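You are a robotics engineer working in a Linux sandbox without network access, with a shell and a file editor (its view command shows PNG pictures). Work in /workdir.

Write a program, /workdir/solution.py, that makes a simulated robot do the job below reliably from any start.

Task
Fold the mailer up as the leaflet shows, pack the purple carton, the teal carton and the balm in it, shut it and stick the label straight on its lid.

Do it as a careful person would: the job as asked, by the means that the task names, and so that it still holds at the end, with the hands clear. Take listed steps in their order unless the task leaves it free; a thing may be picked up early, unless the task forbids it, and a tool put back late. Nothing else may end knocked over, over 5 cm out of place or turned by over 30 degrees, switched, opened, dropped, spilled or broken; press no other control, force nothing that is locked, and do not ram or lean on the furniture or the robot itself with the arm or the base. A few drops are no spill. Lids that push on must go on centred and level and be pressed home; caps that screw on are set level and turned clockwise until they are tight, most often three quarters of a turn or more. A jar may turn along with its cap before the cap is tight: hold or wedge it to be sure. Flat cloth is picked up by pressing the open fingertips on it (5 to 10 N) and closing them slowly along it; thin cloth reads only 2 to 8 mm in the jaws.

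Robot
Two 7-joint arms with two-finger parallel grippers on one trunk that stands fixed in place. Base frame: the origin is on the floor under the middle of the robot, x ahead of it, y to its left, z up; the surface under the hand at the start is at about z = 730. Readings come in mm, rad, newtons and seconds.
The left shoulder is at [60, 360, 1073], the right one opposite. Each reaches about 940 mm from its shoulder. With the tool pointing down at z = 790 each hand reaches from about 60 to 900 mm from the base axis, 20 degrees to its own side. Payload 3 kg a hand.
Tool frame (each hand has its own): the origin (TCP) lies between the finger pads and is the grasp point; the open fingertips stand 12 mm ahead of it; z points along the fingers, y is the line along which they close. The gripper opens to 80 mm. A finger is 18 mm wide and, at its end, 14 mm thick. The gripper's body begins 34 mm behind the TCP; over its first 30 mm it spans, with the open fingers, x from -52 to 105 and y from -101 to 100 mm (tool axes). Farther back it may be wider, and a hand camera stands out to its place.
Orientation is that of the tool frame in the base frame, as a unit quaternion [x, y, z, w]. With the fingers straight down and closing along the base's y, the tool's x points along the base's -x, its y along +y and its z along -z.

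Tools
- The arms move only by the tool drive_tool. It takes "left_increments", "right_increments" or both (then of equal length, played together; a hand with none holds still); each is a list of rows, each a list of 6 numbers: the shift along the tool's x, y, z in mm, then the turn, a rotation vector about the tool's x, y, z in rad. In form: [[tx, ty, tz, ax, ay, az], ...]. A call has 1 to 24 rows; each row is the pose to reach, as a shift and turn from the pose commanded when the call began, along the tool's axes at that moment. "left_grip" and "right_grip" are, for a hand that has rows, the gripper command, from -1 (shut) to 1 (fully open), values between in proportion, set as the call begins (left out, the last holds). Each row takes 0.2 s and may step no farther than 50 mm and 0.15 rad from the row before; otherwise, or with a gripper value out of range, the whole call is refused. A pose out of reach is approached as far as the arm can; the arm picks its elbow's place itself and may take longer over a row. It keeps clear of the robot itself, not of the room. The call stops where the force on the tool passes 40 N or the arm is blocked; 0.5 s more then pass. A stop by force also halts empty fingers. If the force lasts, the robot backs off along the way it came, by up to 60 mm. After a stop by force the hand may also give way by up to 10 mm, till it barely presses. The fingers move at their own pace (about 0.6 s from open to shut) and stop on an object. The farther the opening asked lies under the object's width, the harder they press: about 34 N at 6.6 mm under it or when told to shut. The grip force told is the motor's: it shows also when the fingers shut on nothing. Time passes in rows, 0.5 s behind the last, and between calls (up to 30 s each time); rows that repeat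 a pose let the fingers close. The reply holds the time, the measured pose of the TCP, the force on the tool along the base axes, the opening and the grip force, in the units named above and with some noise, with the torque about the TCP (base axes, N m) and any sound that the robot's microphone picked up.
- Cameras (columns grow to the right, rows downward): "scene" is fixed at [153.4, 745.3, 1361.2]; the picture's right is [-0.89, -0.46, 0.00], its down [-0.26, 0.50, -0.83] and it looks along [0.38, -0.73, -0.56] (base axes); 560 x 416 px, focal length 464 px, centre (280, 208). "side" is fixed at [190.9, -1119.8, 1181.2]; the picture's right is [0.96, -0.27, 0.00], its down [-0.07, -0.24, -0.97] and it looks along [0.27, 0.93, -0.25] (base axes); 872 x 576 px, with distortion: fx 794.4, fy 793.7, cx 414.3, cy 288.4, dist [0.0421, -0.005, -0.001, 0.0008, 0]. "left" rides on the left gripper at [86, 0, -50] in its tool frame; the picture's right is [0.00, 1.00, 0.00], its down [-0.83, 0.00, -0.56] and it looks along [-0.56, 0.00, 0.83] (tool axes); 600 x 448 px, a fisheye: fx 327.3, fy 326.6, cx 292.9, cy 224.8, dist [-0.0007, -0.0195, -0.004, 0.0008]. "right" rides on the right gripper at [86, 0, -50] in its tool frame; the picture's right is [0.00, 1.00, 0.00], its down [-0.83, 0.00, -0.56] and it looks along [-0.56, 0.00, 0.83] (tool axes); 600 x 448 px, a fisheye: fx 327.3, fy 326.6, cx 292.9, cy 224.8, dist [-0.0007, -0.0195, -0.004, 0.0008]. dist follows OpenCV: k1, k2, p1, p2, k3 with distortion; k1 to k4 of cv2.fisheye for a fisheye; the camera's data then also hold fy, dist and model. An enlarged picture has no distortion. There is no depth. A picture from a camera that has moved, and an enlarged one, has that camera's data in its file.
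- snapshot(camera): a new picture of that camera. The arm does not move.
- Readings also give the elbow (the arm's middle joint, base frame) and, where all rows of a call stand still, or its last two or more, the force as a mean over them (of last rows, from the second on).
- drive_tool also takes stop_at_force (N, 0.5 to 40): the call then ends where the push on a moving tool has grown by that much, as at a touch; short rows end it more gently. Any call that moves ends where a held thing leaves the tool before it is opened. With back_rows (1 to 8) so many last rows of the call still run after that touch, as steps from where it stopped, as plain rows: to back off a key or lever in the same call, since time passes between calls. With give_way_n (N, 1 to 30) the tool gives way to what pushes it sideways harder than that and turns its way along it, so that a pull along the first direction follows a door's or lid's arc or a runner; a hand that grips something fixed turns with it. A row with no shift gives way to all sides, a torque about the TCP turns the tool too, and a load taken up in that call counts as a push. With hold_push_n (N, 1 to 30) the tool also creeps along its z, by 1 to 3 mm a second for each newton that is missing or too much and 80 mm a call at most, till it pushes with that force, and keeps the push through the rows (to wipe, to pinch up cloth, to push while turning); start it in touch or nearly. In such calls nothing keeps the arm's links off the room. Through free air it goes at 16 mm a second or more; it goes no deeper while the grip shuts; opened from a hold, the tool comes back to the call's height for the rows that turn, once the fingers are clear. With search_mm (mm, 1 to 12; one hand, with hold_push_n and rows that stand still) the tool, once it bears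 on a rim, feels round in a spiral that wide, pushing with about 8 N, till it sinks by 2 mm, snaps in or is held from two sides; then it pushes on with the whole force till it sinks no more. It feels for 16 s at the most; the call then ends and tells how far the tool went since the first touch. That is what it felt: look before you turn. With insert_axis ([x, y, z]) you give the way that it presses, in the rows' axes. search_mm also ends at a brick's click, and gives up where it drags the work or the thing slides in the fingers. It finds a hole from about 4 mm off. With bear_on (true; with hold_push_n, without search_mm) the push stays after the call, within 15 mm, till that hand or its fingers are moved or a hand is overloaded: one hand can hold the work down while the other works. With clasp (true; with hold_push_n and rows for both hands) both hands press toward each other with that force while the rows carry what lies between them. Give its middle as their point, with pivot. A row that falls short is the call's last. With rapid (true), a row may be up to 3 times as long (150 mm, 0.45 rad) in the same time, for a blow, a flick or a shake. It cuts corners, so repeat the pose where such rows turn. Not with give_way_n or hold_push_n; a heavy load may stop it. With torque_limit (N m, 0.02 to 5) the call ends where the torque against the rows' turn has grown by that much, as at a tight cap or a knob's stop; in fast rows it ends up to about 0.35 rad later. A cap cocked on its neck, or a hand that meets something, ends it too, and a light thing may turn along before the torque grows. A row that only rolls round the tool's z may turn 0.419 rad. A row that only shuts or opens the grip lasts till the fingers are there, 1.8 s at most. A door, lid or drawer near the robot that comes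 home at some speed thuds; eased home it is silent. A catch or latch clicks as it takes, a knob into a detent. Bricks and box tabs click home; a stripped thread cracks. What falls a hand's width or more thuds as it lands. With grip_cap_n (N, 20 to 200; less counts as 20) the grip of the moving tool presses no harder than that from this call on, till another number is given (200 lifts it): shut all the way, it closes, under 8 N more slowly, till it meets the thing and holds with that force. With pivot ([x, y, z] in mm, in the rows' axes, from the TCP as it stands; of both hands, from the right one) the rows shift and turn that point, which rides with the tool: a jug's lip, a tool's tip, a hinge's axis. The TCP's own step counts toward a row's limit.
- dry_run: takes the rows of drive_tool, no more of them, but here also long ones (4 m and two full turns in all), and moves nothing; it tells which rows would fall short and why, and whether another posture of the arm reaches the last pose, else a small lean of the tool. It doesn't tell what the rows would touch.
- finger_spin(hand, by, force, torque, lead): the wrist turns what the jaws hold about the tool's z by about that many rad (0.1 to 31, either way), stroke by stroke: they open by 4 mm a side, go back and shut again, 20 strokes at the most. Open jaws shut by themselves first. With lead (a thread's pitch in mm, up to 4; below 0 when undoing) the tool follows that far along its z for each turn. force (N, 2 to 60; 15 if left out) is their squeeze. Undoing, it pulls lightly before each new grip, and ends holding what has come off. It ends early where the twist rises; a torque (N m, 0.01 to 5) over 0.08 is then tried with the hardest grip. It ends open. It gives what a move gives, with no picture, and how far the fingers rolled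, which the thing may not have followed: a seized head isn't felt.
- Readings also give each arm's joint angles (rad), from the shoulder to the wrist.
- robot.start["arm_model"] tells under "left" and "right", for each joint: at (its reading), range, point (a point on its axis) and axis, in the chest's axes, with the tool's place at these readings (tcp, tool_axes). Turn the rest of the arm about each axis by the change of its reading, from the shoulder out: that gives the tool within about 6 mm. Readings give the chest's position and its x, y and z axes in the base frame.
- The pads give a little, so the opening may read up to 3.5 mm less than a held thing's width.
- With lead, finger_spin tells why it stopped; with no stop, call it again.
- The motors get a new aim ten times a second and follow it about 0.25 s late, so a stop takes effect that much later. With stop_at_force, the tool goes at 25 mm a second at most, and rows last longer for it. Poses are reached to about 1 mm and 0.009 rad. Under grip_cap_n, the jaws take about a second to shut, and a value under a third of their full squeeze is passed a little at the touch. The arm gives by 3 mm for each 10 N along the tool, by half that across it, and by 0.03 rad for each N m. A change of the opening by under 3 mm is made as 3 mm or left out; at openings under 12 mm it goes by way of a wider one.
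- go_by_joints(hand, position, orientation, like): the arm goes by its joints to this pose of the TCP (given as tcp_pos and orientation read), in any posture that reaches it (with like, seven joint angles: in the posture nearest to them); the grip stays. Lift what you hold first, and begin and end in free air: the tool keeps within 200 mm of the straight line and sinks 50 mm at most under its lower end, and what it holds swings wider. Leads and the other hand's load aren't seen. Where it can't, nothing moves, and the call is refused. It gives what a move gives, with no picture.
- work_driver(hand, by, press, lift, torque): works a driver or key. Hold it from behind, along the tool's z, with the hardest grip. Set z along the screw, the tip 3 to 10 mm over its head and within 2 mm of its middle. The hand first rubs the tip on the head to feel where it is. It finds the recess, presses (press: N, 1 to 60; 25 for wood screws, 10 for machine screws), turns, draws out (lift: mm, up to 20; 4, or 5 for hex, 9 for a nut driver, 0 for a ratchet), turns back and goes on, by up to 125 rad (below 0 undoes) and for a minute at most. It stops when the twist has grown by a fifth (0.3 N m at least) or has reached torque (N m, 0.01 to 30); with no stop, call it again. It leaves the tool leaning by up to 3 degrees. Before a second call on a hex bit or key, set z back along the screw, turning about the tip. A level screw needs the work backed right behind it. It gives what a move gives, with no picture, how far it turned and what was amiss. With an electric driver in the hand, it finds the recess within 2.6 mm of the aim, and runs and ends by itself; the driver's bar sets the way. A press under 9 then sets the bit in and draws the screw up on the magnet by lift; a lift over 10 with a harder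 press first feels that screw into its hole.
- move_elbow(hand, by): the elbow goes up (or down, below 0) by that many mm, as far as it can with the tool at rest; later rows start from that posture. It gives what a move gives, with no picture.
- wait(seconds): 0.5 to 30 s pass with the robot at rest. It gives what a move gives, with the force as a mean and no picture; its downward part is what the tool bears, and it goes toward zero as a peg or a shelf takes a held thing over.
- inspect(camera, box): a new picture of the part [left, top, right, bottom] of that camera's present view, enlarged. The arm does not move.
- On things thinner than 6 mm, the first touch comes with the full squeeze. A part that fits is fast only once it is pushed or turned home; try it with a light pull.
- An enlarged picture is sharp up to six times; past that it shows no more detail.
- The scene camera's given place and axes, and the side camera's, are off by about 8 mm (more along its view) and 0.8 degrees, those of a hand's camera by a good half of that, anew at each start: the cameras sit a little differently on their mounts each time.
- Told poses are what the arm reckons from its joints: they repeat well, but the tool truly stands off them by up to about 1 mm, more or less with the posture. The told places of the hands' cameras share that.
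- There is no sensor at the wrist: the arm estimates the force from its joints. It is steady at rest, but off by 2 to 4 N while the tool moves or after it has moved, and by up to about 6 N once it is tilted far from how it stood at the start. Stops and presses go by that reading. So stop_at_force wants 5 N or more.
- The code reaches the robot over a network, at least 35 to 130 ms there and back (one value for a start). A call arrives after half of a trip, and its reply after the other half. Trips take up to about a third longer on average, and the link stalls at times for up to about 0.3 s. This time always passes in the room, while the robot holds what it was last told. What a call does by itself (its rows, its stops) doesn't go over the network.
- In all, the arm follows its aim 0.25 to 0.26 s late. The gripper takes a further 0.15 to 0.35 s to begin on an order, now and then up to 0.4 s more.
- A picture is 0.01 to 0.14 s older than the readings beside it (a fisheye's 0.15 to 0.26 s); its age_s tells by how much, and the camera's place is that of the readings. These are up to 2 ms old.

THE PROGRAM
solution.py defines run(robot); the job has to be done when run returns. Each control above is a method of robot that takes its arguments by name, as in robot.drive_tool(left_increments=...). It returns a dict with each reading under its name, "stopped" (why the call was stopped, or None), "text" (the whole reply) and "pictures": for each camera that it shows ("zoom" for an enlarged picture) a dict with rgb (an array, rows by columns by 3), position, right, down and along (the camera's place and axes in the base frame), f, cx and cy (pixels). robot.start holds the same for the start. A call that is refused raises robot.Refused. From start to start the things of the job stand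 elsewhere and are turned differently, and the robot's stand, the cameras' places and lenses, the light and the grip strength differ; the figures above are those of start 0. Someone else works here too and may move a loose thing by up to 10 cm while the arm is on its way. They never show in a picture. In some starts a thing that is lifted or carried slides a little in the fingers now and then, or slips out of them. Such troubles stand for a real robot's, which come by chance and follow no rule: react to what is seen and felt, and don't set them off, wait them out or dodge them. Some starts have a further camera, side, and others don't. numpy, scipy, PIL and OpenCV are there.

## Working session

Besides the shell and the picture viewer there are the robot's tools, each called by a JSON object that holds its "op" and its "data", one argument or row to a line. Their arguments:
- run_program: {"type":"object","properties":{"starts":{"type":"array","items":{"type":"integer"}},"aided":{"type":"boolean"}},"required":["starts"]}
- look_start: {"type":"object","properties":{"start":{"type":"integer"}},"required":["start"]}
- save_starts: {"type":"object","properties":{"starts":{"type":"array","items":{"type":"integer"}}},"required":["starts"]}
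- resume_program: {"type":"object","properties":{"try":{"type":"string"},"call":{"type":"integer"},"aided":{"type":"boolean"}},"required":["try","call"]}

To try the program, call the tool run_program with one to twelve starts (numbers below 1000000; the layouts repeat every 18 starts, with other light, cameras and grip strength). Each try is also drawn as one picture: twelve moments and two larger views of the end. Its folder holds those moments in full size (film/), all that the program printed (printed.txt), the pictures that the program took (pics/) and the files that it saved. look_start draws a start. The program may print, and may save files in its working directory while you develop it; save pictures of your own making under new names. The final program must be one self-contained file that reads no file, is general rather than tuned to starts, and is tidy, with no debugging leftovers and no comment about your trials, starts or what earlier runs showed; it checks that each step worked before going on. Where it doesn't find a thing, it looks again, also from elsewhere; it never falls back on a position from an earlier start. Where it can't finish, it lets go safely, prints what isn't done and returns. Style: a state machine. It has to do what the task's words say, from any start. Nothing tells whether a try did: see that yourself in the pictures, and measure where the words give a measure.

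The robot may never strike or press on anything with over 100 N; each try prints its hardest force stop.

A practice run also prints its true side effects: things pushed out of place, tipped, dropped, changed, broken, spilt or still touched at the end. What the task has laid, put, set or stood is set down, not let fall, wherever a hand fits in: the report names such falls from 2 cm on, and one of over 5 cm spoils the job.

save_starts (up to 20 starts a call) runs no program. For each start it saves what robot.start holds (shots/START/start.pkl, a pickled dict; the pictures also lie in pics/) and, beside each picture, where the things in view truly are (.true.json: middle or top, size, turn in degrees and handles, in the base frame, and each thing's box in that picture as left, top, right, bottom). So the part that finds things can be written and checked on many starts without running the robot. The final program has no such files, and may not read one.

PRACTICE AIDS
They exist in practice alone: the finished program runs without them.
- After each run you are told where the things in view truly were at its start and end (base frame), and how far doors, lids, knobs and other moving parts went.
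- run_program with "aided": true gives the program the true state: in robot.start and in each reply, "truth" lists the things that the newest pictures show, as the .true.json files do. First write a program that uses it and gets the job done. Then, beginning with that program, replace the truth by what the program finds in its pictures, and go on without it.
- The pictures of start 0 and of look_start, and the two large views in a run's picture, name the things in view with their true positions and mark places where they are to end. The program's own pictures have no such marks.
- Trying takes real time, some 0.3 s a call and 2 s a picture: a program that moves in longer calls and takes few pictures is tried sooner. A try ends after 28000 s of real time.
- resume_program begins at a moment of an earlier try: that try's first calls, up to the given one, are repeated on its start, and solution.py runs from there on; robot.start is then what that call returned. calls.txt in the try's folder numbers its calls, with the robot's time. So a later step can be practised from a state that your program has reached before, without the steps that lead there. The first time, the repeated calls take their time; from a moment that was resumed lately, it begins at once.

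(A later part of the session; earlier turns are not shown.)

{"op": "run_program", "data": {
  "starts": [270,271,272,273,274,275,276,277,278,279,280,281]
}}

```text
start 270: the program ran to its end; ended at 810 s after 496 calls; force stops 1, the hardest at 40 N; side effects: none; picture: runs/133_start270/film.png
truly, at the start (base frame, mm): mailer middle [529.0, 147.0, 731.0], turned -106.0 degrees; purple carton middle [774.0, -134.0, 749.0], turned -12.0 degrees; mailer inside top [533.0, 146.0, 733.0], turned -106.0 degrees; teal carton middle [760.0, -189.0, 749.0], turned -15.0 degrees; balm middle [746.0, -244.0, 747.0], turned -18.0 degrees; label middle [410.0, -187.0, 805.0], turned -76.0 degrees; label feeder middle [447.0, -178.0, 767.0], turned -76.0 degrees; mailer left back ear middle [651.0, 239.0, 731.0], turned to 0.0 degrees (shut 90.0, open 0.0); mailer left outer wall middle [565.0, 272.0, 731.0], turned to 0.0 degrees (shut 90.0, open 0.0); mailer left wall top middle [575.0, 306.0, 731.0], turned to 0.0 degrees (shut 90.0, open 0.0); swatch stick middle [624.0, -368.0, 748.0], turned 89.0 degrees; mailer left inner wall middle [585.0, 339.0, 731.0], turned to 0.0 degrees (shut 90.0, open 0.0); mailer back wall middle [618.0, 121.0, 731.0], turned to -0.0 degrees (shut 90.0, open 0.0); swatch stick middle [658.0, -368.0, 748.0], turned 90.0 degrees; mailer left lid wing middle [738.0, 201.0, 731.0], turned to 0.0 degrees (shut 90.0, open 0.0); mailer left front ear middle [475.0, 291.0, 731.0], turned to -0.0 degrees (shut 90.0, open 0.0)
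truly, at the end (base frame, mm): mailer middle [455.0, 126.0, 731.0], turned -90.0 degrees; purple carton middle [456.0, 65.0, 746.0], turned 11.0 degrees; mailer inside top [459.0, 126.0, 733.0], turned -90.0 degrees; teal carton middle [456.0, 124.0, 746.0], turned 0.0 degrees; balm middle [455.0, 171.0, 744.0], turned 1.0 degrees; label middle [457.0, 108.0, 794.0], turned -90.0 degrees; mailer left wall top middle [455.0, 221.0, 795.0], turned to 88.7 degrees (shut 90.0, open 0.0); mailer right wall top middle [455.0, 31.0, 795.0], turned to 84.5 degrees (shut 90.0, open 0.0); label feeder middle [447.0, -178.0, 767.0], turned -76.0 degrees; mailer left lid wing middle [456.0, 213.0, 769.0], turned to 89.4 degrees (shut 90.0, open 0.0); mailer left outer wall middle [455.0, 225.0, 763.0], turned to 89.6 degrees (shut 90.0, open 0.0); mailer left back ear middle [489.0, 221.0, 761.0], turned to 89.5 degrees (shut 90.0, open 0.0); mailer right outer wall middle [455.0, 28.0, 763.0], turned to 89.6 degrees (shut 90.0, open 0.0); mailer right back ear middle [489.0, 31.0, 761.0], turned to 89.6 degrees (shut 90.0, open 0.0); mailer right lid wing middle [456.0, 41.0, 769.0], turned to 94.9 degrees (shut 90.0, open 0.0); mailer left inner wall middle [455.0, 218.0, 764.0], turned to 90.6 degrees (shut 90.0, open 0.0)
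truly, parts that move: mailer left back ear turns from 90 (shut) to 0 (open) degrees: 0 at the start, -8.5 to 140 on the way, 89.5 at the end; mailer left outer wall turns from 90 (shut) to 0 (open) degrees: 0 at the start, -0.2 to 90.4 on the way, 89.6 at the end; mailer left wall top turns from 90 (shut) to 0 (open) degrees: 0 at the start, -0.2 to 98.5 on the way, 88.7 at the end; mailer left inner wall turns from 90 (shut) to 0 (open) degrees: 0 at the start, 0 to 104.1 on the way, 90.6 at the end; mailer back wall turns from 90 (shut) to 0 (open) degrees: -0 at the start, -0 to 138.9 on the way, 90.7 at the end; mailer left lid wing turns from 90 (shut) to 0 (open) degrees: 0 at the start, 0 to 170.5 on the way, 89.4 at the end; mailer left front ear turns from 90 (shut) to 0 (open) degrees: -0 at the start, -11.3 to 137.5 on the way, 89.5 at the end; mailer right inner wall turns from 90 (shut) to 0 (open) degrees: 0 at the start, -0.1 to 111.4 on the way, 94.8 at the end

start 271: the program ran to its end; ended at 899 s after 523 calls; force stops 1, the hardest at 40 N; side effects: none; picture: runs/133_start271/film.png
truly, at the start (base frame, mm): mailer middle [431.0, 87.0, 731.0], turned -102.0 degrees; purple carton middle [580.0, -269.0, 749.0], turned 84.0 degrees; mailer inside top [435.0, 87.0, 733.0], turned -102.0 degrees; teal carton middle [636.0, -277.0, 749.0], turned 82.0 degrees; balm middle [691.0, -285.0, 747.0], turned 79.0 degrees; label middle [369.0, -285.0, 805.0], turned -120.0 degrees; label feeder middle [402.0, -304.0, 767.0], turned -120.0 degrees; swatch stick middle [524.0, -468.0, 748.0], turned 89.0 degrees; swatch stick middle [558.0, -468.0, 748.0], turned 90.0 degrees; swatch stick middle [592.0, -468.0, 748.0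], turned 91.0 degrees; mailer right outer wall middle [405.0, -40.0, 732.0], turned to 0.0 degrees (shut 90.0, open 0.0); mailer front wall middle [341.0, 106.0, 731.0], turned to 0.0 degrees (shut 90.0, open 0.0); mailer right front ear middle [317.0, -14.0, 732.0], turned to 0.0 degrees (shut 90.0, open 0.0); swatch stick middle [629.0, -468.0, 748.0], turned 89.0 degrees; mailer back wall middle [523.0, 69.0, 731.0], turned to -0.0 degrees (shut 90.0, open 0.0); mailer right wall top middle [398.0, -74.0, 732.0], turned to -0.0 degrees (shut 90.0, open 0.0)
truly, at the end (base frame, mm): mailer middle [454.0, 116.0, 731.0], turned -90.0 degrees; purple carton middle [457.0, 66.0, 746.0], turned 2.0 degrees; mailer inside top [458.0, 116.0, 733.0], turned -90.0 degrees; teal carton middle [456.0, 116.0, 746.0], turned 0.0 degrees; balm middle [454.0, 162.0, 744.0], turned 0.0 degrees; label middle [455.0, 101.0, 794.0], turned -90.0 degrees; mailer left wall top middle [454.0, 211.0, 795.0], turned to 82.5 degrees (shut 90.0, open 0.0); mailer right wall top middle [454.0, 21.0, 795.0], turned to 82.9 degrees (shut 90.0, open 0.0); pink towel middle [507.0, 385.0, 753.0], its own corners [[564.0, 473.0, 733.0], [452.0, 399.0, 732.0], [385.0, 333.0, 733.0], [675.0, 394.0, 733.0]], 31% lying open; mailer left lid wing middle [455.0, 203.0, 769.0], turned to 89.3 degrees (shut 90.0, open 0.0); mailer left outer wall middle [454.0, 215.0, 763.0], turned to 89.6 degrees (shut 90.0, open 0.0); mailer left back ear middle [488.0, 211.0, 761.0], turned to 89.6 degrees (shut 90.0, open 0.0); mailer right outer wall middle [454.0, 18.0, 763.0], turned to 89.6 degrees (shut 90.0, open 0.0); mailer right back ear middle [487.0, 21.0, 761.0], turned to 89.6 degrees (shut 90.0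, open 0.0); mailer right lid wing middle [454.0, 31.0, 769.0], turned to 95.5 degrees (shut 90.0, open 0.0); mailer left inner wall middle [454.0, 208.0, 764.0], turned to 96.8 degrees (shut 90.0, open 0.0)
truly, parts that move: mailer right outer wall turns from 90 (shut) to 0 (open) degrees: 0 at the start, -1.1 to 90.4 on the way, 89.6 at the end; mailer front wall turns from 90 (shut) to 0 (open) degrees: 0 at the start, 0 to 146.8 on the way, 89.4 at the end; mailer right front ear turns from 90 (shut) to 0 (open) degrees: 0 at the start, -27.9 to 137.9 on the way, 89.5 at the end; mailer back wall turns from 90 (shut) to 0 (open) degrees: -0 at the start, -0 to 139.5 on the way, 90.7 at the end; mailer right wall top turns from 90 (shut) to 0 (open) degrees: -0 at the start, -0.2 to 98.6 on the way, 82.9 at the end; mailer right inner wall turns from 90 (shut) to 0 (open) degrees: -0 at the start, -0 to 109.9 on the way, 96.4 at the end; mailer left front ear turns from 90 (shut) to 0 (open) degrees: -0 at the start, -12.3 to 137.8 on the way, 89.5 at the end; mailer left wall top turns from 90 (shut) to 0 (open) degrees: 0.2 at the start, -0.2 to 98.9 on the way, 82.5 at the end

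start 272: the program ran to its end; ended at 838 s after 526 calls; force stops 0; side effects: none; picture: runs/133_start272/film.png
truly, at the start (base frame, mm): mailer middle [456.0, 146.0, 731.0], turned -96.0 degrees; purple carton middle [748.0, -180.0, 749.0], turned -102.0 degrees; mailer inside top [460.0, 145.0, 733.0], turned -96.0 degrees; teal carton middle [693.0, -166.0, 749.0], turned -105.0 degrees; balm middle [639.0, -152.0, 747.0], turned -108.0 degrees; label middle [453.0, -208.0, 805.0], turned -58.0 degrees; label feeder middle [486.0, -188.0, 767.0], turned -58.0 degrees; swatch stick middle [624.0, -368.0, 748.0], turned 89.0 degrees; mailer left back ear middle [559.0, 258.0, 731.0], turned to 0.0 degrees (shut 90.0, open 0.0); swatch stick middle [658.0, -368.0, 748.0], turned 90.0 degrees; mailer left lid wing middle [651.0, 237.0, 731.0], turned to 0.0 degrees (shut 90.0, open 0.0); swatch stick middle [691.0, -368.0, 748.0], turned 91.0 degrees; mailer left outer wall middle [469.0, 275.0, 731.0], turned to 0.0 degrees (shut 90.0, open 0.0); mailer back wall middle [548.0, 136.0, 731.0], turned to -0.0 degrees (shut 90.0, open 0.0); mailer left wall top middle [472.0, 310.0, 731.0], turned to 0.0 degrees (shut 90.0, open 0.0); goods board middle [693.0, -166.0, 733.0], turned -105.0 degrees
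truly, at the end (base frame, mm): mailer middle [460.0, 133.0, 731.0], turned -90.0 degrees; purple carton middle [461.0, 81.0, 746.0], turned -177.0 degrees; mailer inside top [464.0, 133.0, 733.0], turned -90.0 degrees; teal carton middle [461.0, 130.0, 746.0], turned 177.0 degrees; balm middle [461.0, 176.0, 744.0], turned -180.0 degrees; label middle [462.0, 117.0, 794.0], turned -91.0 degrees; mailer right wall top middle [459.0, 38.0, 795.0], turned to 80.9 degrees (shut 90.0, open 0.0); mailer left wall top middle [460.0, 228.0, 795.0], turned to 81.5 degrees (shut 90.0, open 0.0); mailer left lid wing middle [460.0, 220.0, 769.0], turned to 89.3 degrees (shut 90.0, open 0.0); mailer right outer wall middle [459.0, 34.0, 763.0], turned to 89.6 degrees (shut 90.0, open 0.0); mailer right back ear middle [493.0, 38.0, 761.0], turned to 89.6 degrees (shut 90.0, open 0.0); mailer left outer wall middle [460.0, 231.0, 763.0], turned to 89.6 degrees (shut 90.0, open 0.0); mailer right lid wing middle [460.0, 48.0, 769.0], turned to 94.8 degrees (shut 90.0, open 0.0); mailer left back ear middle [493.0, 228.0, 761.0], turned to 89.6 degrees (shut 90.0, open 0.0); label feeder middle [486.0, -188.0, 767.0], turned -58.0 degrees; mailer right inner wall middle [459.0, 41.0, 765.0], turned to 98.4 degrees (shut 90.0, open 0.0)
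truly, parts that move: mailer left back ear turns from 90 (shut) to 0 (open) degrees: 0 at the start, -8.2 to 139.9 on the way, 89.6 at the end; mailer left lid wing turns from 90 (shut) to 0 (open) degrees: 0 at the start, 0 to 171.1 on the way, 89.3 at the end; mailer left outer wall turns from 90 (shut) to 0 (open) degrees: 0 at the start, -0.2 to 90.4 on the way, 89.6 at the end; mailer back wall turns from 90 (shut) to 0 (open) degrees: -0 at the start, -0 to 138.8 on the way, 90.7 at the end; mailer left wall top turns from 90 (shut) to 0 (open) degrees: 0 at the start, -0.2 to 98.6 on the way, 81.5 at the end; mailer left front ear turns from 90 (shut) to 0 (open) degrees: -0 at the start, -9.7 to 137.9 on the way, 89.5 at the end; mailer right inner wall turns from 90 (shut) to 0 (open) degrees: 0 at the start, 0 to 109.7 on the way, 98.4 at the end; mailer right wall top turns from 90 (shut) to 0 (open) degrees: 0 at the start, -0.2 to 98.4 on the way, 80.9 at the end
crease_side: the arm was stopped: stopped in row 10 (left hand): the held thing left the tool; the commanded pose is now the measured one

start 273: the program ran to its end; ended at 870 s after 516 calls; force stops 0; side effects: none; picture: runs/133_start273/film.png
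truly, at the start (base frame, mm): mailer middle [537.0, 90.0, 732.0], turned -95.0 degrees; purple carton middle [654.0, -221.0, 749.0], turned 93.0 degrees; mailer inside top [541.0, 89.0, 733.0], turned -95.0 degrees; teal carton middle [711.0, -220.0, 749.0], turned 91.0 degrees; balm middle [767.0, -219.0, 747.0], turned 88.0 degrees; label middle [420.0, -307.0, 805.0], turned -84.0 degrees; label feeder middle [457.0, -303.0, 767.0], turned -84.0 degrees; mailer left back ear middle [640.0, 203.0, 732.0], turned to -0.0 degrees (shut 90.0, open 0.0); mailer left outer wall middle [550.0, 219.0, 732.0], turned to 0.3 degrees (shut 90.0, open 0.0); mailer left wall top middle [553.0, 254.0, 732.0], turned to 0.8 degrees (shut 90.0, open 0.0); mailer left inner wall middle [556.0, 288.0, 733.0], turned to 0.7 degrees (shut 90.0, open 0.0); mailer left lid wing middle [732.0, 182.0, 731.0], turned to 0.0 degrees (shut 90.0, open 0.0); mailer back wall middle [630.0, 81.0, 732.0], turned to -0.0 degrees (shut 90.0, open 0.0); pink towel middle [616.0, 383.0, 753.0], its own corners [[664.0, 473.0, 733.0], [552.0, 399.0, 733.0], [580.0, 251.0, 748.0], [775.0, 394.0, 733.0]], 30% lying open; mailer lid middle [721.0, 72.0, 731.0], turned to 0.0 degrees (shut 90.0, open 0.0); mailer left front ear middle [458.0, 220.0, 732.0], turned to 0.0 degrees (shut 90.0, open 0.0)
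truly, at the end (base frame, mm): mailer middle [458.0, 114.0, 731.0], turned -90.0 degrees; purple carton middle [462.0, 56.0, 746.0], turned -5.0 degrees; mailer inside top [462.0, 114.0, 733.0], turned -90.0 degrees; teal carton middle [460.0, 106.0, 746.0], turned -3.0 degrees; balm middle [460.0, 158.0, 744.0], turned 1.0 degrees; label middle [462.0, 98.0, 794.0], turned -90.0 degrees; mailer left wall top middle [458.0, 210.0, 795.0], turned to 83.7 degrees (shut 90.0, open 0.0); mailer right wall top middle [458.0, 19.0, 795.0], turned to 81.3 degrees (shut 90.0, open 0.0); mailer left lid wing middle [459.0, 202.0, 769.0], turned to 89.6 degrees (shut 90.0, open 0.0); mailer left back ear middle [492.0, 210.0, 761.0], turned to 89.6 degrees (shut 90.0, open 0.0); mailer left outer wall middle [458.0, 213.0, 763.0], turned to 89.6 degrees (shut 90.0, open 0.0); mailer right outer wall middle [458.0, 16.0, 763.0], turned to 89.6 degrees (shut 90.0, open 0.0); mailer right back ear middle [492.0, 19.0, 761.0], turned to 89.6 degrees (shut 90.0, open 0.0); mailer right lid wing middle [459.0, 29.0, 769.0], turned to 94.9 degrees (shut 90.0, open 0.0); mailer left inner wall middle [458.0, 206.0, 764.0], turned to 95.6 degrees (shut 90.0, open 0.0); mailer right inner wall middle [458.0, 23.0, 765.0], turned to 98.0 degrees (shut 90.0, open 0.0)
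truly, parts that move: mailer left back ear turns from 90 (shut) to 0 (open) degrees: -0 at the start, -11 to 139.9 on the way, 89.6 at the end; mailer left outer wall turns from 90 (shut) to 0 (open) degrees: 0.3 at the start, -1.6 to 90.4 on the way, 89.6 at the end; mailer left wall top turns from 90 (shut) to 0 (open) degrees: 0.8 at the start, -0.4 to 98.5 on the way, 83.7 at the end; mailer left inner wall turns from 90 (shut) to 0 (open) degrees: 0.7 at the start, -0.2 to 103.4 on the way, 95.6 at the end; mailer left lid wing turns from 90 (shut) to 0 (open) degrees: 0 at the start, 0 to 169.8 on the way, 89.6 at the end; mailer back wall turns from 90 (shut) to 0 (open) degrees: -0 at the start, -0 to 140.1 on the way, 90.7 at the end; mailer lid turns from 90 (shut) to 0 (open) degrees: 0 at the start, -140 to 91.5 on the way, 91.5 at the end; mailer left front ear turns from 90 (shut) to 0 (open) degrees: 0 at the start, -8.1 to 137.9 on the way, 89.5 at the end
fold_ears: an ear still stands out

start 274: the program ran to its end; ended at 1021 s after 678 calls; force stops 0; side effects: none; picture: runs/133_start274/film.png
truly, at the start (base frame, mm): mailer middle [452.0, 220.0, 732.0], turned 18.0 degrees; purple carton middle [682.0, -126.0, 749.0], turned -138.0 degrees; mailer inside top [450.0, 223.0, 733.0], turned 18.0 degrees; teal carton middle [646.0, -83.0, 749.0], turned -140.0 degrees; balm middle [610.0, -40.0, 747.0], turned -143.0 degrees; label middle [395.0, -143.0, 805.0], turned -112.0 degrees; label feeder middle [430.0, -157.0, 767.0], turned -112.0 degrees; swatch stick middle [524.0, -318.0, 748.0], turned 89.0 degrees; swatch stick middle [558.0, -318.0, 748.0], turned 90.0 degrees; swatch stick middle [591.0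, -318.0, 748.0], turned 91.0 degrees; swatch stick middle [629.0, -318.0, 748.0], turned 89.0 degrees; stick rest middle [610.0, -320.0, 737.0], turned -90.0 degrees; swatch stick middle [663.0, -318.0, 748.0], turned 90.0 degrees; goods board middle [646.0, -83.0, 733.0], turned -140.0 degrees; mailer right outer wall middle [575.0, 259.0, 732.0], turned to -0.3 degrees (shut 90.0, open 0.0); mailer right wall top middle [609.0, 270.0, 732.0], turned to -0.0 degrees (shut 90.0, open 0.0)
truly, at the end (base frame, mm): mailer middle [455.0, 140.0, 731.0], turned -90.0 degrees; purple carton middle [458.0, 93.0, 746.0], turned 180.0 degrees; mailer inside top [459.0, 141.0, 733.0], turned -90.0 degrees; teal carton middle [457.0, 136.0, 746.0], turned -179.0 degrees; balm middle [456.0, 182.0, 744.0], turned -179.0 degrees; label middle [458.0, 123.0, 794.0], turned -90.0 degrees; mailer left wall top middle [454.0, 236.0, 795.0], turned to 85.9 degrees (shut 90.0, open 0.0); mailer right wall top middle [456.0, 45.0, 795.0], turned to 81.4 degrees (shut 90.0, open 0.0); label feeder middle [430.0, -157.0, 767.0], turned -112.0 degrees; mailer left lid wing middle [455.0, 228.0, 769.0], turned to 89.5 degrees (shut 90.0, open 0.0); mailer left back ear middle [488.0, 236.0, 761.0], turned to 89.6 degrees (shut 90.0, open 0.0); mailer left outer wall middle [454.0, 239.0, 763.0], turned to 89.6 degrees (shut 90.0, open 0.0); mailer right outer wall middle [456.0, 42.0, 763.0], turned to 89.6 degrees (shut 90.0, open 0.0); mailer right back ear middle [489.0, 46.0, 761.0], turned to 89.6 degrees (shut 90.0, open 0.0); mailer right lid wing middle [456.0, 56.0, 769.0], turned to 95.3 degrees (shut 90.0, open 0.0); mailer left inner wall middle [454.0, 232.0, 764.0], turned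 to 93.4 degrees (shut 90.0, open 0.0)
truly, parts that move: mailer right outer wall turns from 90 (shut) to 0 (open) degrees: -0.3 at the start, -0.3 to 90.4 on the way, 89.6 at the end; mailer right wall top turns from 90 (shut) to 0 (open) degrees: -0 at the start, -0.2 to 98.3 on the way, 81.4 at the end; mailer back wall turns from 90 (shut) to 0 (open) degrees: 0.7 at the start, -0 to 139.2 on the way, 90.7 at the end; mailer left back ear turns from 90 (shut) to 0 (open) degrees: 0 at the start, -9.1 to 140.3 on the way, 89.6 at the end; mailer lid turns from 90 (shut) to 0 (open) degrees: 1.2 at the start, -140 to 91.5 on the way, 91.5 at the end; mailer left outer wall turns from 90 (shut) to 0 (open) degrees: 0.2 at the start, -2.1 to 90.4 on the way, 89.6 at the end; mailer left lid wing turns from 90 (shut) to 0 (open) degrees: -0 at the start, -0 to 171.4 on the way, 89.5 at the end; mailer left wall top turns from 90 (shut) to 0 (open) degrees: -0 at the start, -0.2 to 98.6 on the way, 85.9 at the end

start 275: the program ran to its end; ended at 886 s after 527 calls; force stops 0; side effects: none; picture: runs/133_start275/film.png
truly, at the start (base frame, mm): mailer middle [439.0, 158.0, 731.0], turned -68.0 degrees; purple carton middle [555.0, -172.0, 749.0], turned 75.0 degrees; mailer inside top [442.0, 160.0, 733.0], turned -68.0 degrees; teal carton middle [609.0, -189.0, 749.0], turned 73.0 degrees; balm middle [663.0, -206.0, 747.0], turned 70.0 degrees; label middle [307.0, -256.0, 805.0], turned -74.0 degrees; mailer lid middle [610.0, 228.0, 731.0], turned to 0.0 degrees (shut 90.0, open 0.0); mailer back wall middle [525.0, 193.0, 731.0], turned to -0.0 degrees (shut 90.0, open 0.0); mailer right lid wing middle [652.0, 126.0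, 732.0], turned to 0.0 degrees (shut 90.0, open 0.0); mailer right back ear middle [570.0, 79.0, 732.0], turned to 0.0 degrees (shut 90.0, open 0.0); mailer tuck flap middle [691.0, 260.0, 731.0], turned to 0.0 degrees (shut 90.0, open 0.0); mailer left lid wing middle [569.0, 330.0, 731.0], turned to 0.0 degrees (shut 90.0, open 0.0); mailer left back ear middle [478.0, 306.0, 731.0], turned to 0.0 degrees (shut 90.0, open 0.0); mailer right outer wall middle [487.0, 38.0, 732.0], turned to 0.0 degrees (shut 90.0, open 0.0); mailer right wall top middle [500.0, 6.0, 732.0], turned to 0.0 degrees (shut 90.0, open 0.0); leaflet middle [869.0, 115.0, 863.0], turned -94.0 degrees
truly, at the end (base frame, mm): mailer middle [455.0, 119.0, 731.0], turned -91.0 degrees; purple carton middle [458.0, 69.0, 746.0], turned 4.0 degrees; mailer inside top [459.0, 119.0, 733.0], turned -91.0 degrees; teal carton middle [457.0, 115.0, 746.0], turned 1.0 degrees; balm middle [458.0, 164.0, 744.0], turned -1.0 degrees; label middle [460.0, 101.0, 794.0], turned -92.0 degrees; mailer left wall top middle [457.0, 214.0, 795.0], turned to 82.7 degrees (shut 90.0, open 0.0); mailer right wall top middle [454.0, 24.0, 795.0], turned to 81.5 degrees (shut 90.0, open 0.0); mailer left lid wing middle [457.0, 206.0, 769.0], turned to 89.8 degrees (shut 90.0, open 0.0); mailer left outer wall middle [457.0, 218.0, 763.0], turned to 89.6 degrees (shut 90.0, open 0.0); mailer left back ear middle [490.0, 214.0, 761.0], turned to 89.6 degrees (shut 90.0, open 0.0); mailer left inner wall middle [457.0, 211.0, 764.0], turned to 96.6 degrees (shut 90.0, open 0.0); mailer right back ear middle [487.0, 24.0, 761.0], turned to 89.6 degrees (shut 90.0, open 0.0); mailer right outer wall middle [454.0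, 21.0, 763.0], turned to 89.6 degrees (shut 90.0, open 0.0); mailer right lid wing middle [455.0, 34.0, 769.0], turned to 95.3 degrees (shut 90.0, open 0.0); mailer right inner wall middle [454.0, 28.0, 764.0], turned to 97.8 degrees (shut 90.0, open 0.0)
truly, parts that move: mailer lid turns from 90 (shut) to 0 (open) degrees: 0 at the start, -140 to 91.5 on the way, 91.5 at the end; mailer back wall turns from 90 (shut) to 0 (open) degrees: -0 at the start, -0 to 137.8 on the way, 90.7 at the end; mailer right lid wing turns from 90 (shut) to 0 (open) degrees: 0 at the start, 0 to 170.8 on the way, 95.3 at the end; mailer right back ear turns from 90 (shut) to 0 (open) degrees: 0 at the start, -6.2 to 140.1 on the way, 89.6 at the end; mailer tuck flap turns from 90 (shut) to 0 (open) degrees: 0 at the start, 0 to 126.5 on the way, 88.1 at the end; mailer left lid wing turns from 90 (shut) to 0 (open) degrees: 0 at the start, 0 to 172 on the way, 89.8 at the end; mailer left back ear turns from 90 (shut) to 0 (open) degrees: 0 at the start, -6.2 to 139.8 on the way, 89.6 at the end; mailer right outer wall turns from 90 (shut) to 0 (open) degrees: 0 at the start, -0.9 to 90.4 on the way, 89.6 at the end

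start 276: the program ran to its end; ended at 800 s after 495 calls; force stops 0; side effects: none; picture: runs/133_start276/film.png
truly, at the start (base frame, mm): mailer middle [425.0, 130.0, 731.0], turned -95.0 degrees; purple carton middle [619.0, -205.0, 749.0], turned -165.0 degrees; mailer inside top [429.0, 130.0, 733.0], turned -95.0 degrees; teal carton middle [607.0, -149.0, 749.0], turned -167.0 degrees; balm middle [595.0, -95.0, 747.0], turned -170.0 degrees; label middle [328.0, -184.0, 805.0], turned -98.0 degrees; label feeder middle [366.0, -189.0, 767.0], turned -98.0 degrees; swatch stick middle [524.0, -368.0, 748.0], turned 89.0 degrees; swatch stick middle [558.0, -368.0, 748.0], turned 90.0 degrees; swatch stick middle [592.0, -368.0, 748.0], turned 91.0 degrees; swatch stick middle [629.0, -368.0, 748.0], turned 89.0 degrees; mailer back wall middle [518.0, 123.0, 731.0], turned to -0.0 degrees (shut 90.0, open 0.0); stick rest middle [610.0, -370.0, 737.0], turned -90.0 degrees; goods board middle [607.0, -149.0, 733.0], turned -167.0 degrees; mailer right inner wall middle [409.0, -68.0, 731.0], turned to 0.0 degrees (shut 90.0, open 0.0); mailer left back ear middle [526.0, 245.0, 731.0], turned to 0.0 degrees (shut 90.0, open 0.0)
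truly, at the end (base frame, mm): mailer middle [439.0, 111.0, 731.0], turned -91.0 degrees; purple carton middle [442.0, 64.0, 746.0], turned 180.0 degrees; mailer inside top [443.0, 111.0, 733.0], turned -91.0 degrees; teal carton middle [441.0, 106.0, 746.0], turned -177.0 degrees; balm middle [441.0, 155.0, 744.0], turned 180.0 degrees; label middle [439.0, 94.0, 794.0], turned -90.0 degrees; mailer left wall top middle [440.0, 206.0, 795.0], turned to 89.3 degrees (shut 90.0, open 0.0); mailer right wall top middle [438.0, 16.0, 795.0], turned to 86.9 degrees (shut 90.0, open 0.0); mailer left lid wing middle [441.0, 198.0, 769.0], turned to 89.3 degrees (shut 90.0, open 0.0); mailer left outer wall middle [440.0, 209.0, 763.0], turned to 89.6 degrees (shut 90.0, open 0.0); mailer left back ear middle [474.0, 206.0, 761.0], turned to 89.5 degrees (shut 90.0, open 0.0); mailer right back ear middle [472.0, 15.0, 761.0], turned to 89.5 degrees (shut 90.0, open 0.0); mailer right outer wall middle [438.0, 12.0, 763.0], turned to 89.6 degrees (shut 90.0, open 0.0); mailer right lid wing middle [439.0, 26.0, 769.0], turned to 94.3 degrees (shut 90.0, open 0.0); mailer left inner wall middle [440.0, 202.0, 764.0], turned to 90.0 degrees (shut 90.0, open 0.0); mailer right inner wall middle [438.0, 19.0, 764.0], turned to 92.4 degrees (shut 90.0, open 0.0)
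truly, parts that move: mailer back wall turns from 90 (shut) to 0 (open) degrees: -0 at the start, -0 to 137.9 on the way, 90.7 at the end; mailer right inner wall turns from 90 (shut) to 0 (open) degrees: 0 at the start, 0 to 109.4 on the way, 92.4 at the end; mailer left back ear turns from 90 (shut) to 0 (open) degrees: 0 at the start, -6.4 to 140 on the way, 89.5 at the end; mailer left outer wall turns from 90 (shut) to 0 (open) degrees: 0 at the start, -0.1 to 90.4 on the way, 89.6 at the end; mailer left wall top turns from 90 (shut) to 0 (open) degrees: 0 at the start, -0.2 to 98.7 on the way, 89.3 at the end; mailer left front ear turns from 90 (shut) to 0 (open) degrees: -0 at the start, -11.9 to 138 on the way, 89.5 at the end; mailer right wall top turns from 90 (shut) to 0 (open) degrees: 0 at the start, -0.2 to 98.6 on the way, 86.9 at the end; mailer left inner wall turns from 90 (shut) to 0 (open) degrees: 0 at the start, 0 to 104.4 on the way, 90 at the end

start 277: the program ran to its end; ended at 788 s after 484 calls; force stops 2, the hardest at 40 N; side effects: none; picture: runs/133_start277/film.png
truly, at the start (base frame, mm): mailer middle [431.0, 128.0, 731.0], turned -104.0 degrees; purple carton middle [702.0, -55.0, 749.0], turned -11.0 degrees; mailer inside top [435.0, 127.0, 733.0], turned -104.0 degrees; teal carton middle [689.0, -111.0, 749.0], turned -13.0 degrees; balm middle [677.0, -165.0, 747.0], turned -16.0 degrees; label middle [449.0, -166.0, 805.0], turned -117.0 degrees; label feeder middle [483.0, -183.0, 767.0], turned -117.0 degrees; swatch stick middle [574.0, -368.0, 748.0], turned 89.0 degrees; swatch stick middle [608.0, -368.0, 748.0], turned 90.0 degrees; swatch stick middle [642.0, -368.0, 748.0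], turned 91.0 degrees; goods board middle [689.0, -111.0, 733.0], turned -13.0 degrees; swatch stick middle [679.0, -368.0, 748.0], turned 89.0 degrees; mailer left back ear middle [550.0, 224.0, 731.0], turned to 0.0 degrees (shut 90.0, open 0.0); mailer right lid wing middle [583.0, -25.0, 731.0], turned to 0.0 degrees (shut 90.0, open 0.0); mailer right back ear middle [490.0, -14.0, 731.0], turned to 0.0 degrees (shut 90.0, open 0.0); mailer right inner wall middle [382.0, -65.0, 731.0], turned to 0.0 degrees (shut 90.0, open 0.0)
truly, at the end (base frame, mm): mailer middle [454.0, 130.0, 731.0], turned -90.0 degrees; purple carton middle [456.0, 84.0, 746.0], turned 1.0 degrees; mailer inside top [458.0, 130.0, 733.0], turned -90.0 degrees; teal carton middle [457.0, 124.0, 746.0], turned 4.0 degrees; balm middle [455.0, 176.0, 744.0], turned 1.0 degrees; label middle [459.0, 114.0, 794.0], turned -89.0 degrees; mailer right wall top middle [455.0, 35.0, 795.0], turned to 87.5 degrees (shut 90.0, open 0.0); mailer left wall top middle [454.0, 225.0, 795.0], turned to 89.9 degrees (shut 90.0, open 0.0); label feeder middle [483.0, -184.0, 767.0], turned -117.0 degrees; mailer left lid wing middle [455.0, 217.0, 769.0], turned to 89.3 degrees (shut 90.0, open 0.0); mailer left back ear middle [487.0, 225.0, 761.0], turned to 89.5 degrees (shut 90.0, open 0.0); mailer left outer wall middle [454.0, 229.0, 763.0], turned to 89.6 degrees (shut 90.0, open 0.0); mailer right outer wall middle [455.0, 31.0, 763.0], turned to 89.6 degrees (shut 90.0, open 0.0); mailer right lid wing middle [456.0, 45.0, 769.0], turned to 94.5 degrees (shut 90.0, open 0.0); mailer right back ear middle [489.0, 35.0, 761.0], turned to 89.5 degrees (shut 90.0, open 0.0); mailer right inner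 wall middle [455.0, 39.0, 764.0], turned to 91.8 degrees (shut 90.0, open 0.0)
truly, parts that move: mailer left back ear turns from 90 (shut) to 0 (open) degrees: 0 at the start, -7.1 to 140.1 on the way, 89.5 at the end; mailer right lid wing turns from 90 (shut) to 0 (open) degrees: 0 at the start, 0 to 169.8 on the way, 94.5 at the end; mailer right back ear turns from 90 (shut) to 0 (open) degrees: 0 at the start, -7.1 to 140.1 on the way, 89.5 at the end; mailer right inner wall turns from 90 (shut) to 0 (open) degrees: 0 at the start, 0 to 109.5 on the way, 91.8 at the end; mailer left front ear turns from 90 (shut) to 0 (open) degrees: -0 at the start, -11.7 to 138.2 on the way, 89.5 at the end; mailer right wall top turns from 90 (shut) to 0 (open) degrees: 0 at the start, -0.2 to 98.1 on the way, 87.5 at the end; mailer left outer wall turns from 90 (shut) to 0 (open) degrees: 0 at the start, -0.3 to 90.4 on the way, 89.6 at the end; mailer left wall top turns from 90 (shut) to 0 (open) degrees: 0 at the start, -0.2 to 98.7 on the way, 89.9 at the end

start 278: the program ran to its end; ended at 843 s after 500 calls; force stops 1, the hardest at 40 N; side effects: none; picture: runs/133_start278/film.png
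truly, at the start (base frame, mm): mailer middle [404.0, 192.0, 731.0], turned -79.0 degrees; purple carton middle [751.0, -213.0, 749.0], turned -114.0 degrees; mailer inside top [408.0, 193.0, 733.0], turned -79.0 degrees; teal carton middle [699.0, -188.0, 749.0], turned -116.0 degrees; balm middle [649.0, -164.0, 747.0], turned -119.0 degrees; label middle [370.0, -193.0, 805.0], turned -63.0 degrees; swatch stick middle [574.0, -368.0, 748.0], turned 89.0 degrees; swatch stick middle [608.0, -368.0, 748.0], turned 90.0 degrees; mailer lid middle [586.0, 226.0, 731.0], turned to 0.0 degrees (shut 90.0, open 0.0); mailer back wall middle [496.0, 209.0, 731.0], turned to -0.0 degrees (shut 90.0, open 0.0); swatch stick middle [641.0, -368.0, 748.0], turned 91.0 degrees; mailer left lid wing middle [566.0, 335.0, 731.0], turned to 0.0 degrees (shut 90.0, open 0.0); mailer left back ear middle [472.0, 329.0, 731.0], turned to 0.0 degrees (shut 90.0, open 0.0); swatch stick middle [679.0, -368.0, 748.0], turned 89.0 degrees; stick rest middle [660.0, -370.0, 737.0], turned -90.0 degrees; mailer tuck flap middle [672.0, 242.0, 731.0], turned to -0.0 degrees (shut 90.0, open 0.0)
truly, at the end (base frame, mm): mailer middle [451.0, 112.0, 731.0], turned -91.0 degrees; purple carton middle [453.0, 66.0, 746.0], turned 179.0 degrees; mailer inside top [455.0, 112.0, 733.0], turned -91.0 degrees; teal carton middle [454.0, 106.0, 746.0], turned -179.0 degrees; balm middle [454.0, 156.0, 744.0], turned 179.0 degrees; label middle [450.0, 95.0, 794.0], turned -91.0 degrees; mailer left wall top middle [452.0, 207.0, 795.0], turned to 86.9 degrees (shut 90.0, open 0.0); mailer right wall top middle [450.0, 16.0, 795.0], turned to 85.7 degrees (shut 90.0, open 0.0); mailer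 left lid wing middle [453.0, 199.0, 769.0], turned to 89.3 degrees (shut 90.0, open 0.0); mailer left outer wall middle [452.0, 210.0, 763.0], turned to 89.6 degrees (shut 90.0, open 0.0); label feeder middle [404.0, -175.0, 767.0], turned -63.0 degrees; mailer left back ear middle [486.0, 206.0, 761.0], turned to 89.6 degrees (shut 90.0, open 0.0); mailer right outer wall middle [450.0, 13.0, 763.0], turned to 89.6 degrees (shut 90.0, open 0.0); mailer right back ear middle [484.0, 16.0, 761.0], turned to 89.6 degrees (shut 90.0, open 0.0); mailer right lid wing middle [451.0, 27.0, 769.0], turned to 95.8 degrees (shut 90.0, open 0.0); mailer left inner wall middle [452.0, 203.0, 764.0], turned to 92.4 degrees (shut 90.0, open 0.0)
truly, parts that move: mailer lid turns from 90 (shut) to 0 (open) degrees: 0 at the start, -140 to 91.5 on the way, 91.5 at the end; mailer back wall turns from 90 (shut) to 0 (open) degrees: -0 at the start, -0 to 139.6 on the way, 90.7 at the end; mailer left lid wing turns from 90 (shut) to 0 (open) degrees: 0 at the start, 0 to 170.9 on the way, 89.3 at the end; mailer left back ear turns from 90 (shut) to 0 (open) degrees: 0 at the start, -10.1 to 140 on the way, 89.6 at the end; mailer tuck flap turns from 90 (shut) to 0 (open) degrees: -0 at the start, -0 to 126.3 on the way, 88.1 at the end; mailer left outer wall turns from 90 (shut) to 0 (open) degrees: 0 at the start, -0.7 to 90.4 on the way, 89.6 at the end; mailer left wall top turns from 90 (shut) to 0 (open) degrees: 0 at the start, -0.2 to 99.2 on the way, 86.9 at the end; mailer right inner wall turns from 90 (shut) to 0 (open) degrees: 0 at the start, 0 to 110.3 on the way, 93.6 at the end

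start 279: the program ran to its end; ended at 926 s after 574 calls; force stops 0; side effects: none; picture: runs/133_start279/film.png
truly, at the start (base frame, mm): mailer middle [472.0, 239.0, 732.0], turned -53.0 degrees; purple carton middle [651.0, -127.0, 749.0], turned -143.0 degrees; mailer inside top [475.0, 241.0, 733.0], turned -53.0 degrees; teal carton middle [619.0, -80.0, 749.0], turned -145.0 degrees; balm middle [587.0, -34.0, 747.0], turned -148.0 degrees; label middle [354.0, -116.0, 805.0], turned -94.0 degrees; label feeder middle [392.0, -118.0, 767.0], turned -94.0 degrees; swatch stick middle [524.0, -318.0, 748.0], turned 89.0 degrees; swatch stick middle [558.0, -318.0, 748.0], turned 90.0 degrees; swatch stick middle [592.0, -318.0, 748.0], turned 91.0 degrees; swatch stick middle [629.0, -318.0, 748.0], turned 89.0 degrees; goods board middle [619.0, -80.0, 733.0], turned -145.0 degrees; stick rest middle [610.0, -320.0, 737.0], turned -90.0 degrees; swatch stick middle [663.0, -318.0, 748.0], turned 90.0 degrees; swatch stick middle [697.0, -318.0, 748.0], turned 91.0 degrees; mailer right back ear middle [618.0, 195.0, 732.0], turned to 0.0 degrees (shut 90.0, open 0.0)
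truly, at the end (base frame, mm): mailer middle [453.0, 141.0, 731.0], turned -90.0 degrees; purple carton middle [457.0, 90.0, 746.0], turned -178.0 degrees; mailer inside top [457.0, 141.0, 733.0], turned -90.0 degrees; teal carton middle [457.0, 137.0, 746.0], turned -179.0 degrees; balm middle [456.0, 183.0, 744.0], turned -179.0 degrees; label middle [457.0, 125.0, 794.0], turned -90.0 degrees; mailer left wall top middle [454.0, 236.0, 795.0], turned to 82.0 degrees (shut 90.0, open 0.0); mailer right wall top middle [453.0, 46.0, 795.0], turned to 81.2 degrees (shut 90.0, open 0.0); label feeder middle [392.0, -118.0, 767.0], turned -94.0 degrees; mailer left lid wing middle [454.0, 228.0, 769.0], turned to 89.9 degrees (shut 90.0, open 0.0); mailer left outer wall middle [454.0, 240.0, 763.0], turned to 89.6 degrees (shut 90.0, open 0.0); mailer left back ear middle [487.0, 236.0, 761.0], turned to 89.6 degrees (shut 90.0, open 0.0); mailer right outer wall middle [453.0, 43.0, 763.0], turned to 89.6 degrees (shut 90.0, open 0.0); mailer right back ear middle [487.0, 46.0, 761.0], turned to 89.6 degrees (shut 90.0, open 0.0); mailer left inner wall middle [454.0, 232.0, 764.0], turned to 97.3 degrees (shut 90.0, open 0.0); mailer right lid wing middle [454.0, 56.0, 769.0], turned to 95.2 degrees (shut 90.0, open 0.0)
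truly, parts that move: mailer right back ear turns from 90 (shut) to 0 (open) degrees: 0 at the start, -4.8 to 140 on the way, 89.6 at the end; mailer left outer wall turns from 90 (shut) to 0 (open) degrees: -0 at the start, -1.2 to 90.4 on the way, 89.6 at the end; mailer left front ear turns from 90 (shut) to 0 (open) degrees: -0 at the start, -12.2 to 137.3 on the way, 89.5 at the end; mailer front wall turns from 90 (shut) to 0 (open) degrees: -0 at the start, -0 to 146.8 on the way, 89.4 at the end; mailer left wall top turns from 90 (shut) to 0 (open) degrees: 0 at the start, -0.2 to 98.7 on the way, 82 at the end; mailer left inner wall turns from 90 (shut) to 0 (open) degrees: 0 at the start, 0 to 101.8 on the way, 97.3 at the end; mailer left back ear turns from 90 (shut) to 0 (open) degrees: -0 at the start, -4.8 to 140.2 on the way, 89.6 at the end; mailer back wall turns from 90 (shut) to 0 (open) degrees: 0 at the start, 0 to 137.1 on the way, 90.7 at the end

start 280: the program ran to its end; ended at 830 s after 518 calls; force stops 0; side effects: none; picture: runs/133_start280/film.png
truly, at the start (base frame, mm): mailer middle [491.0, 289.0, 732.0], turned -101.0 degrees; purple carton middle [719.0, -14.0, 749.0], turned -94.0 degrees; mailer inside top [495.0, 289.0, 733.0], turned -101.0 degrees; teal carton middle [662.0, -8.0, 749.0], turned -96.0 degrees; balm middle [606.0, -2.0, 747.0], turned -99.0 degrees; label middle [366.0, -79.0, 805.0], turned -95.0 degrees; mailer left back ear middle [605.0, 392.0, 732.0], turned to -0.0 degrees (shut 90.0, open 0.0); mailer back wall middle [583.0, 271.0, 732.0], turned to -0.0 degrees (shut 90.0, open 0.0); mailer left outer wall middle [516.0, 417.0, 732.0], turned to -0.0 degrees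 (shut 90.0, open 0.0); mailer left lid wing middle [695.0, 362.0, 732.0], turned to 0.0 degrees (shut 90.0, open 0.0); mailer lid middle [672.0, 254.0, 732.0], turned to 0.0 degrees (shut 90.0, open 0.0); mailer left wall top middle [523.0, 451.0, 732.0], turned to 0.7 degrees (shut 90.0, open 0.0); mailer left inner wall middle [530.0, 485.0, 732.0], turned to 0.6 degrees (shut 90.0, open 0.0); mailer left front ear middle [425.0, 427.0, 732.0], turned to -0.0 degrees (shut 90.0, open 0.0); mailer front wall middle [400.0, 307.0, 732.0], turned to 0.0 degrees (shut 90.0, open 0.0); mailer right back ear middle [558.0, 152.0, 732.0], turned to -0.0 degrees (shut 90.0, open 0.0)
truly, at the end (base frame, mm): mailer middle [459.0, 180.0, 731.0], turned -91.0 degrees; purple carton middle [463.0, 123.0, 746.0], turned 176.0 degrees; mailer inside top [463.0, 180.0, 733.0], turned -91.0 degrees; teal carton middle [463.0, 181.0, 746.0], turned -180.0 degrees; balm middle [462.0, 228.0, 744.0], turned 180.0 degrees; label middle [461.0, 163.0, 794.0], turned -91.0 degrees; mailer left wall top middle [460.0, 275.0, 795.0], turned to 81.6 degrees (shut 90.0, open 0.0); mailer right wall top middle [458.0, 85.0, 795.0], turned to 80.7 degrees (shut 90.0, open 0.0); label feeder middle [404.0, -82.0, 767.0], turned -95.0 degrees; mailer left lid wing middle [461.0, 267.0, 769.0], turned to 90.0 degrees (shut 90.0, open 0.0); mailer right back ear middle [491.0, 85.0, 761.0], turned to 89.6 degrees (shut 90.0, open 0.0); mailer left outer wall middle [460.0, 279.0, 763.0], turned to 89.6 degrees (shut 90.0, open 0.0); mailer right outer wall middle [458.0, 82.0, 763.0], turned to 89.6 degrees (shut 90.0, open 0.0); mailer left back ear middle [494.0, 275.0, 761.0], turned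 to 89.6 degrees (shut 90.0, open 0.0); mailer right lid wing middle [459.0, 95.0, 769.0], turned to 95.0 degrees (shut 90.0, open 0.0); mailer left inner wall middle [460.0, 272.0, 764.0], turned to 97.7 degrees (shut 90.0, open 0.0)
truly, parts that move: mailer left back ear turns from 90 (shut) to 0 (open) degrees: -0 at the start, -7.4 to 140 on the way, 89.6 at the end; mailer back wall turns from 90 (shut) to 0 (open) degrees: -0 at the start, -0 to 138.3 on the way, 90.7 at the end; mailer left outer wall turns from 90 (shut) to 0 (open) degrees: -0 at the start, -0 to 90.4 on the way, 89.6 at the end; mailer left lid wing turns from 90 (shut) to 0 (open) degrees: 0 at the start, 0 to 170.2 on the way, 90 at the end; mailer lid turns from 90 (shut) to 0 (open) degrees: 0 at the start, -140 to 91.5 on the way, 91.5 at the end; mailer left wall top turns from 90 (shut) to 0 (open) degrees: 0.7 at the start, -0.2 to 98.7 on the way, 81.6 at the end; mailer left inner wall turns from 90 (shut) to 0 (open) degrees: 0.6 at the start, 0.1 to 107.5 on the way, 97.7 at the end; mailer left front ear turns from 90 (shut) to 0 (open) degrees: -0 at the start, -9.8 to 138.1 on the way, 89.5 at the end

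start 281: the program ran to its end; ended at 1100 s after 676 calls; force stops 1, the hardest at 40 N; side effects: none; picture: runs/133_start281/film.png
truly, at the start (base frame, mm): mailer middle [455.0, 212.0, 732.0], turned -98.0 degrees; purple carton middle [692.0, -166.0, 749.0], turned -89.0 degrees; mailer inside top [459.0, 211.0, 733.0], turned -98.0 degrees; teal carton middle [635.0, -165.0, 749.0], turned -92.0 degrees; balm middle [579.0, -163.0, 747.0], turned -95.0 degrees; label middle [353.0, -224.0, 805.0], turned -71.0 degrees; mailer left back ear middle [562.0, 321.0, 732.0], turned to -0.0 degrees (shut 90.0, open 0.0); mailer left lid wing middle [654.0, 297.0, 732.0], turned to -0.0 degrees (shut 90.0, open 0.0); mailer back wall middle [548.0, 200.0, 732.0], turned to -0.2 degrees (shut 90.0, open 0.0); swatch stick middle [558.0, -368.0, 748.0], turned 90.0 degrees; swatch stick middle [524.0, -368.0, 748.0], turned 89.0 degrees; mailer left outer wall middle [472.0, 341.0, 733.0], turned to 1.4 degrees (shut 90.0, open 0.0); swatch stick middle [591.0, -368.0, 748.0], turned 91.0 degrees; mailer left wall top middle [477.0, 375.0, 734.0], turned to 1.5 degrees (shut 90.0, open 0.0); mailer lid middle [638.0, 188.0, 732.0], turned to 0.0 degrees (shut 90.0, open 0.0); swatch stick middle [629.0, -368.0, 748.0], turned 89.0 degrees
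truly, at the end (base frame, mm): mailer middle [451.0, 114.0, 731.0], turned -90.0 degrees; purple carton middle [457.0, 57.0, 746.0], turned -174.0 degrees; mailer inside top [455.0, 114.0, 733.0], turned -90.0 degrees; teal carton middle [455.0, 111.0, 746.0], turned -180.0 degrees; balm middle [454.0, 158.0, 744.0], turned 180.0 degrees; label middle [455.0, 98.0, 794.0], turned -90.0 degrees; mailer left wall top middle [452.0, 210.0, 795.0], turned to 83.1 degrees (shut 90.0, open 0.0); mailer right wall top middle [450.0, 19.0, 795.0], turned to 81.0 degrees (shut 90.0, open 0.0); mailer left lid wing middle [452.0, 202.0, 769.0], turned to 89.2 degrees (shut 90.0, open 0.0); mailer left outer wall middle [452.0, 213.0, 763.0], turned to 89.6 degrees (shut 90.0, open 0.0); mailer left back ear middle [485.0, 209.0, 761.0], turned to 89.6 degrees (shut 90.0, open 0.0); mailer right back ear middle [484.0, 19.0, 761.0], turned to 89.6 degrees (shut 90.0, open 0.0); mailer right outer wall middle [450.0, 16.0, 763.0], turned to 89.6 degrees (shut 90.0, open 0.0); mailer right lid wing middle [451.0, 29.0, 769.0], turned to 95.0 degrees (shut 90.0, open 0.0); mailer left inner wall middle [452.0, 206.0, 764.0], turned to 96.2 degrees (shut 90.0, open 0.0); mailer right inner wall middle [450.0, 23.0, 765.0], turned to 98.3 degrees (shut 90.0, open 0.0)
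truly, parts that move: mailer left back ear turns from 90 (shut) to 0 (open) degrees: -0 at the start, -8.5 to 140 on the way, 89.6 at the end; mailer left lid wing turns from 90 (shut) to 0 (open) degrees: -0 at the start, -0 to 172 on the way, 89.2 at the end; mailer back wall turns from 90 (shut) to 0 (open) degrees: -0.2 at the start, -0.2 to 138.9 on the way, 90.7 at the end; mailer left outer wall turns from 90 (shut) to 0 (open) degrees: 1.4 at the start, -1.9 to 90.4 on the way, 89.6 at the end; mailer left wall top turns from 90 (shut) to 0 (open) degrees: 1.5 at the start, -1.7 to 98.8 on the way, 83.1 at the end; mailer lid turns from 90 (shut) to 0 (open) degrees: 0 at the start, -140 to 91.5 on the way, 91.5 at the end; mailer front wall turns from 90 (shut) to 0 (open) degrees: 0 at the start, 0 to 147 on the way, 89.4 at the end; mailer left front ear turns from 90 (shut) to 0 (open) degrees: -0 at the start, -12.5 to 138.5 on the way, 89.5 at the end
lay_in: the arm was stopped: stopped in row 20 (right hand): the held thing left the tool; the commanded pose is now the measured one
```

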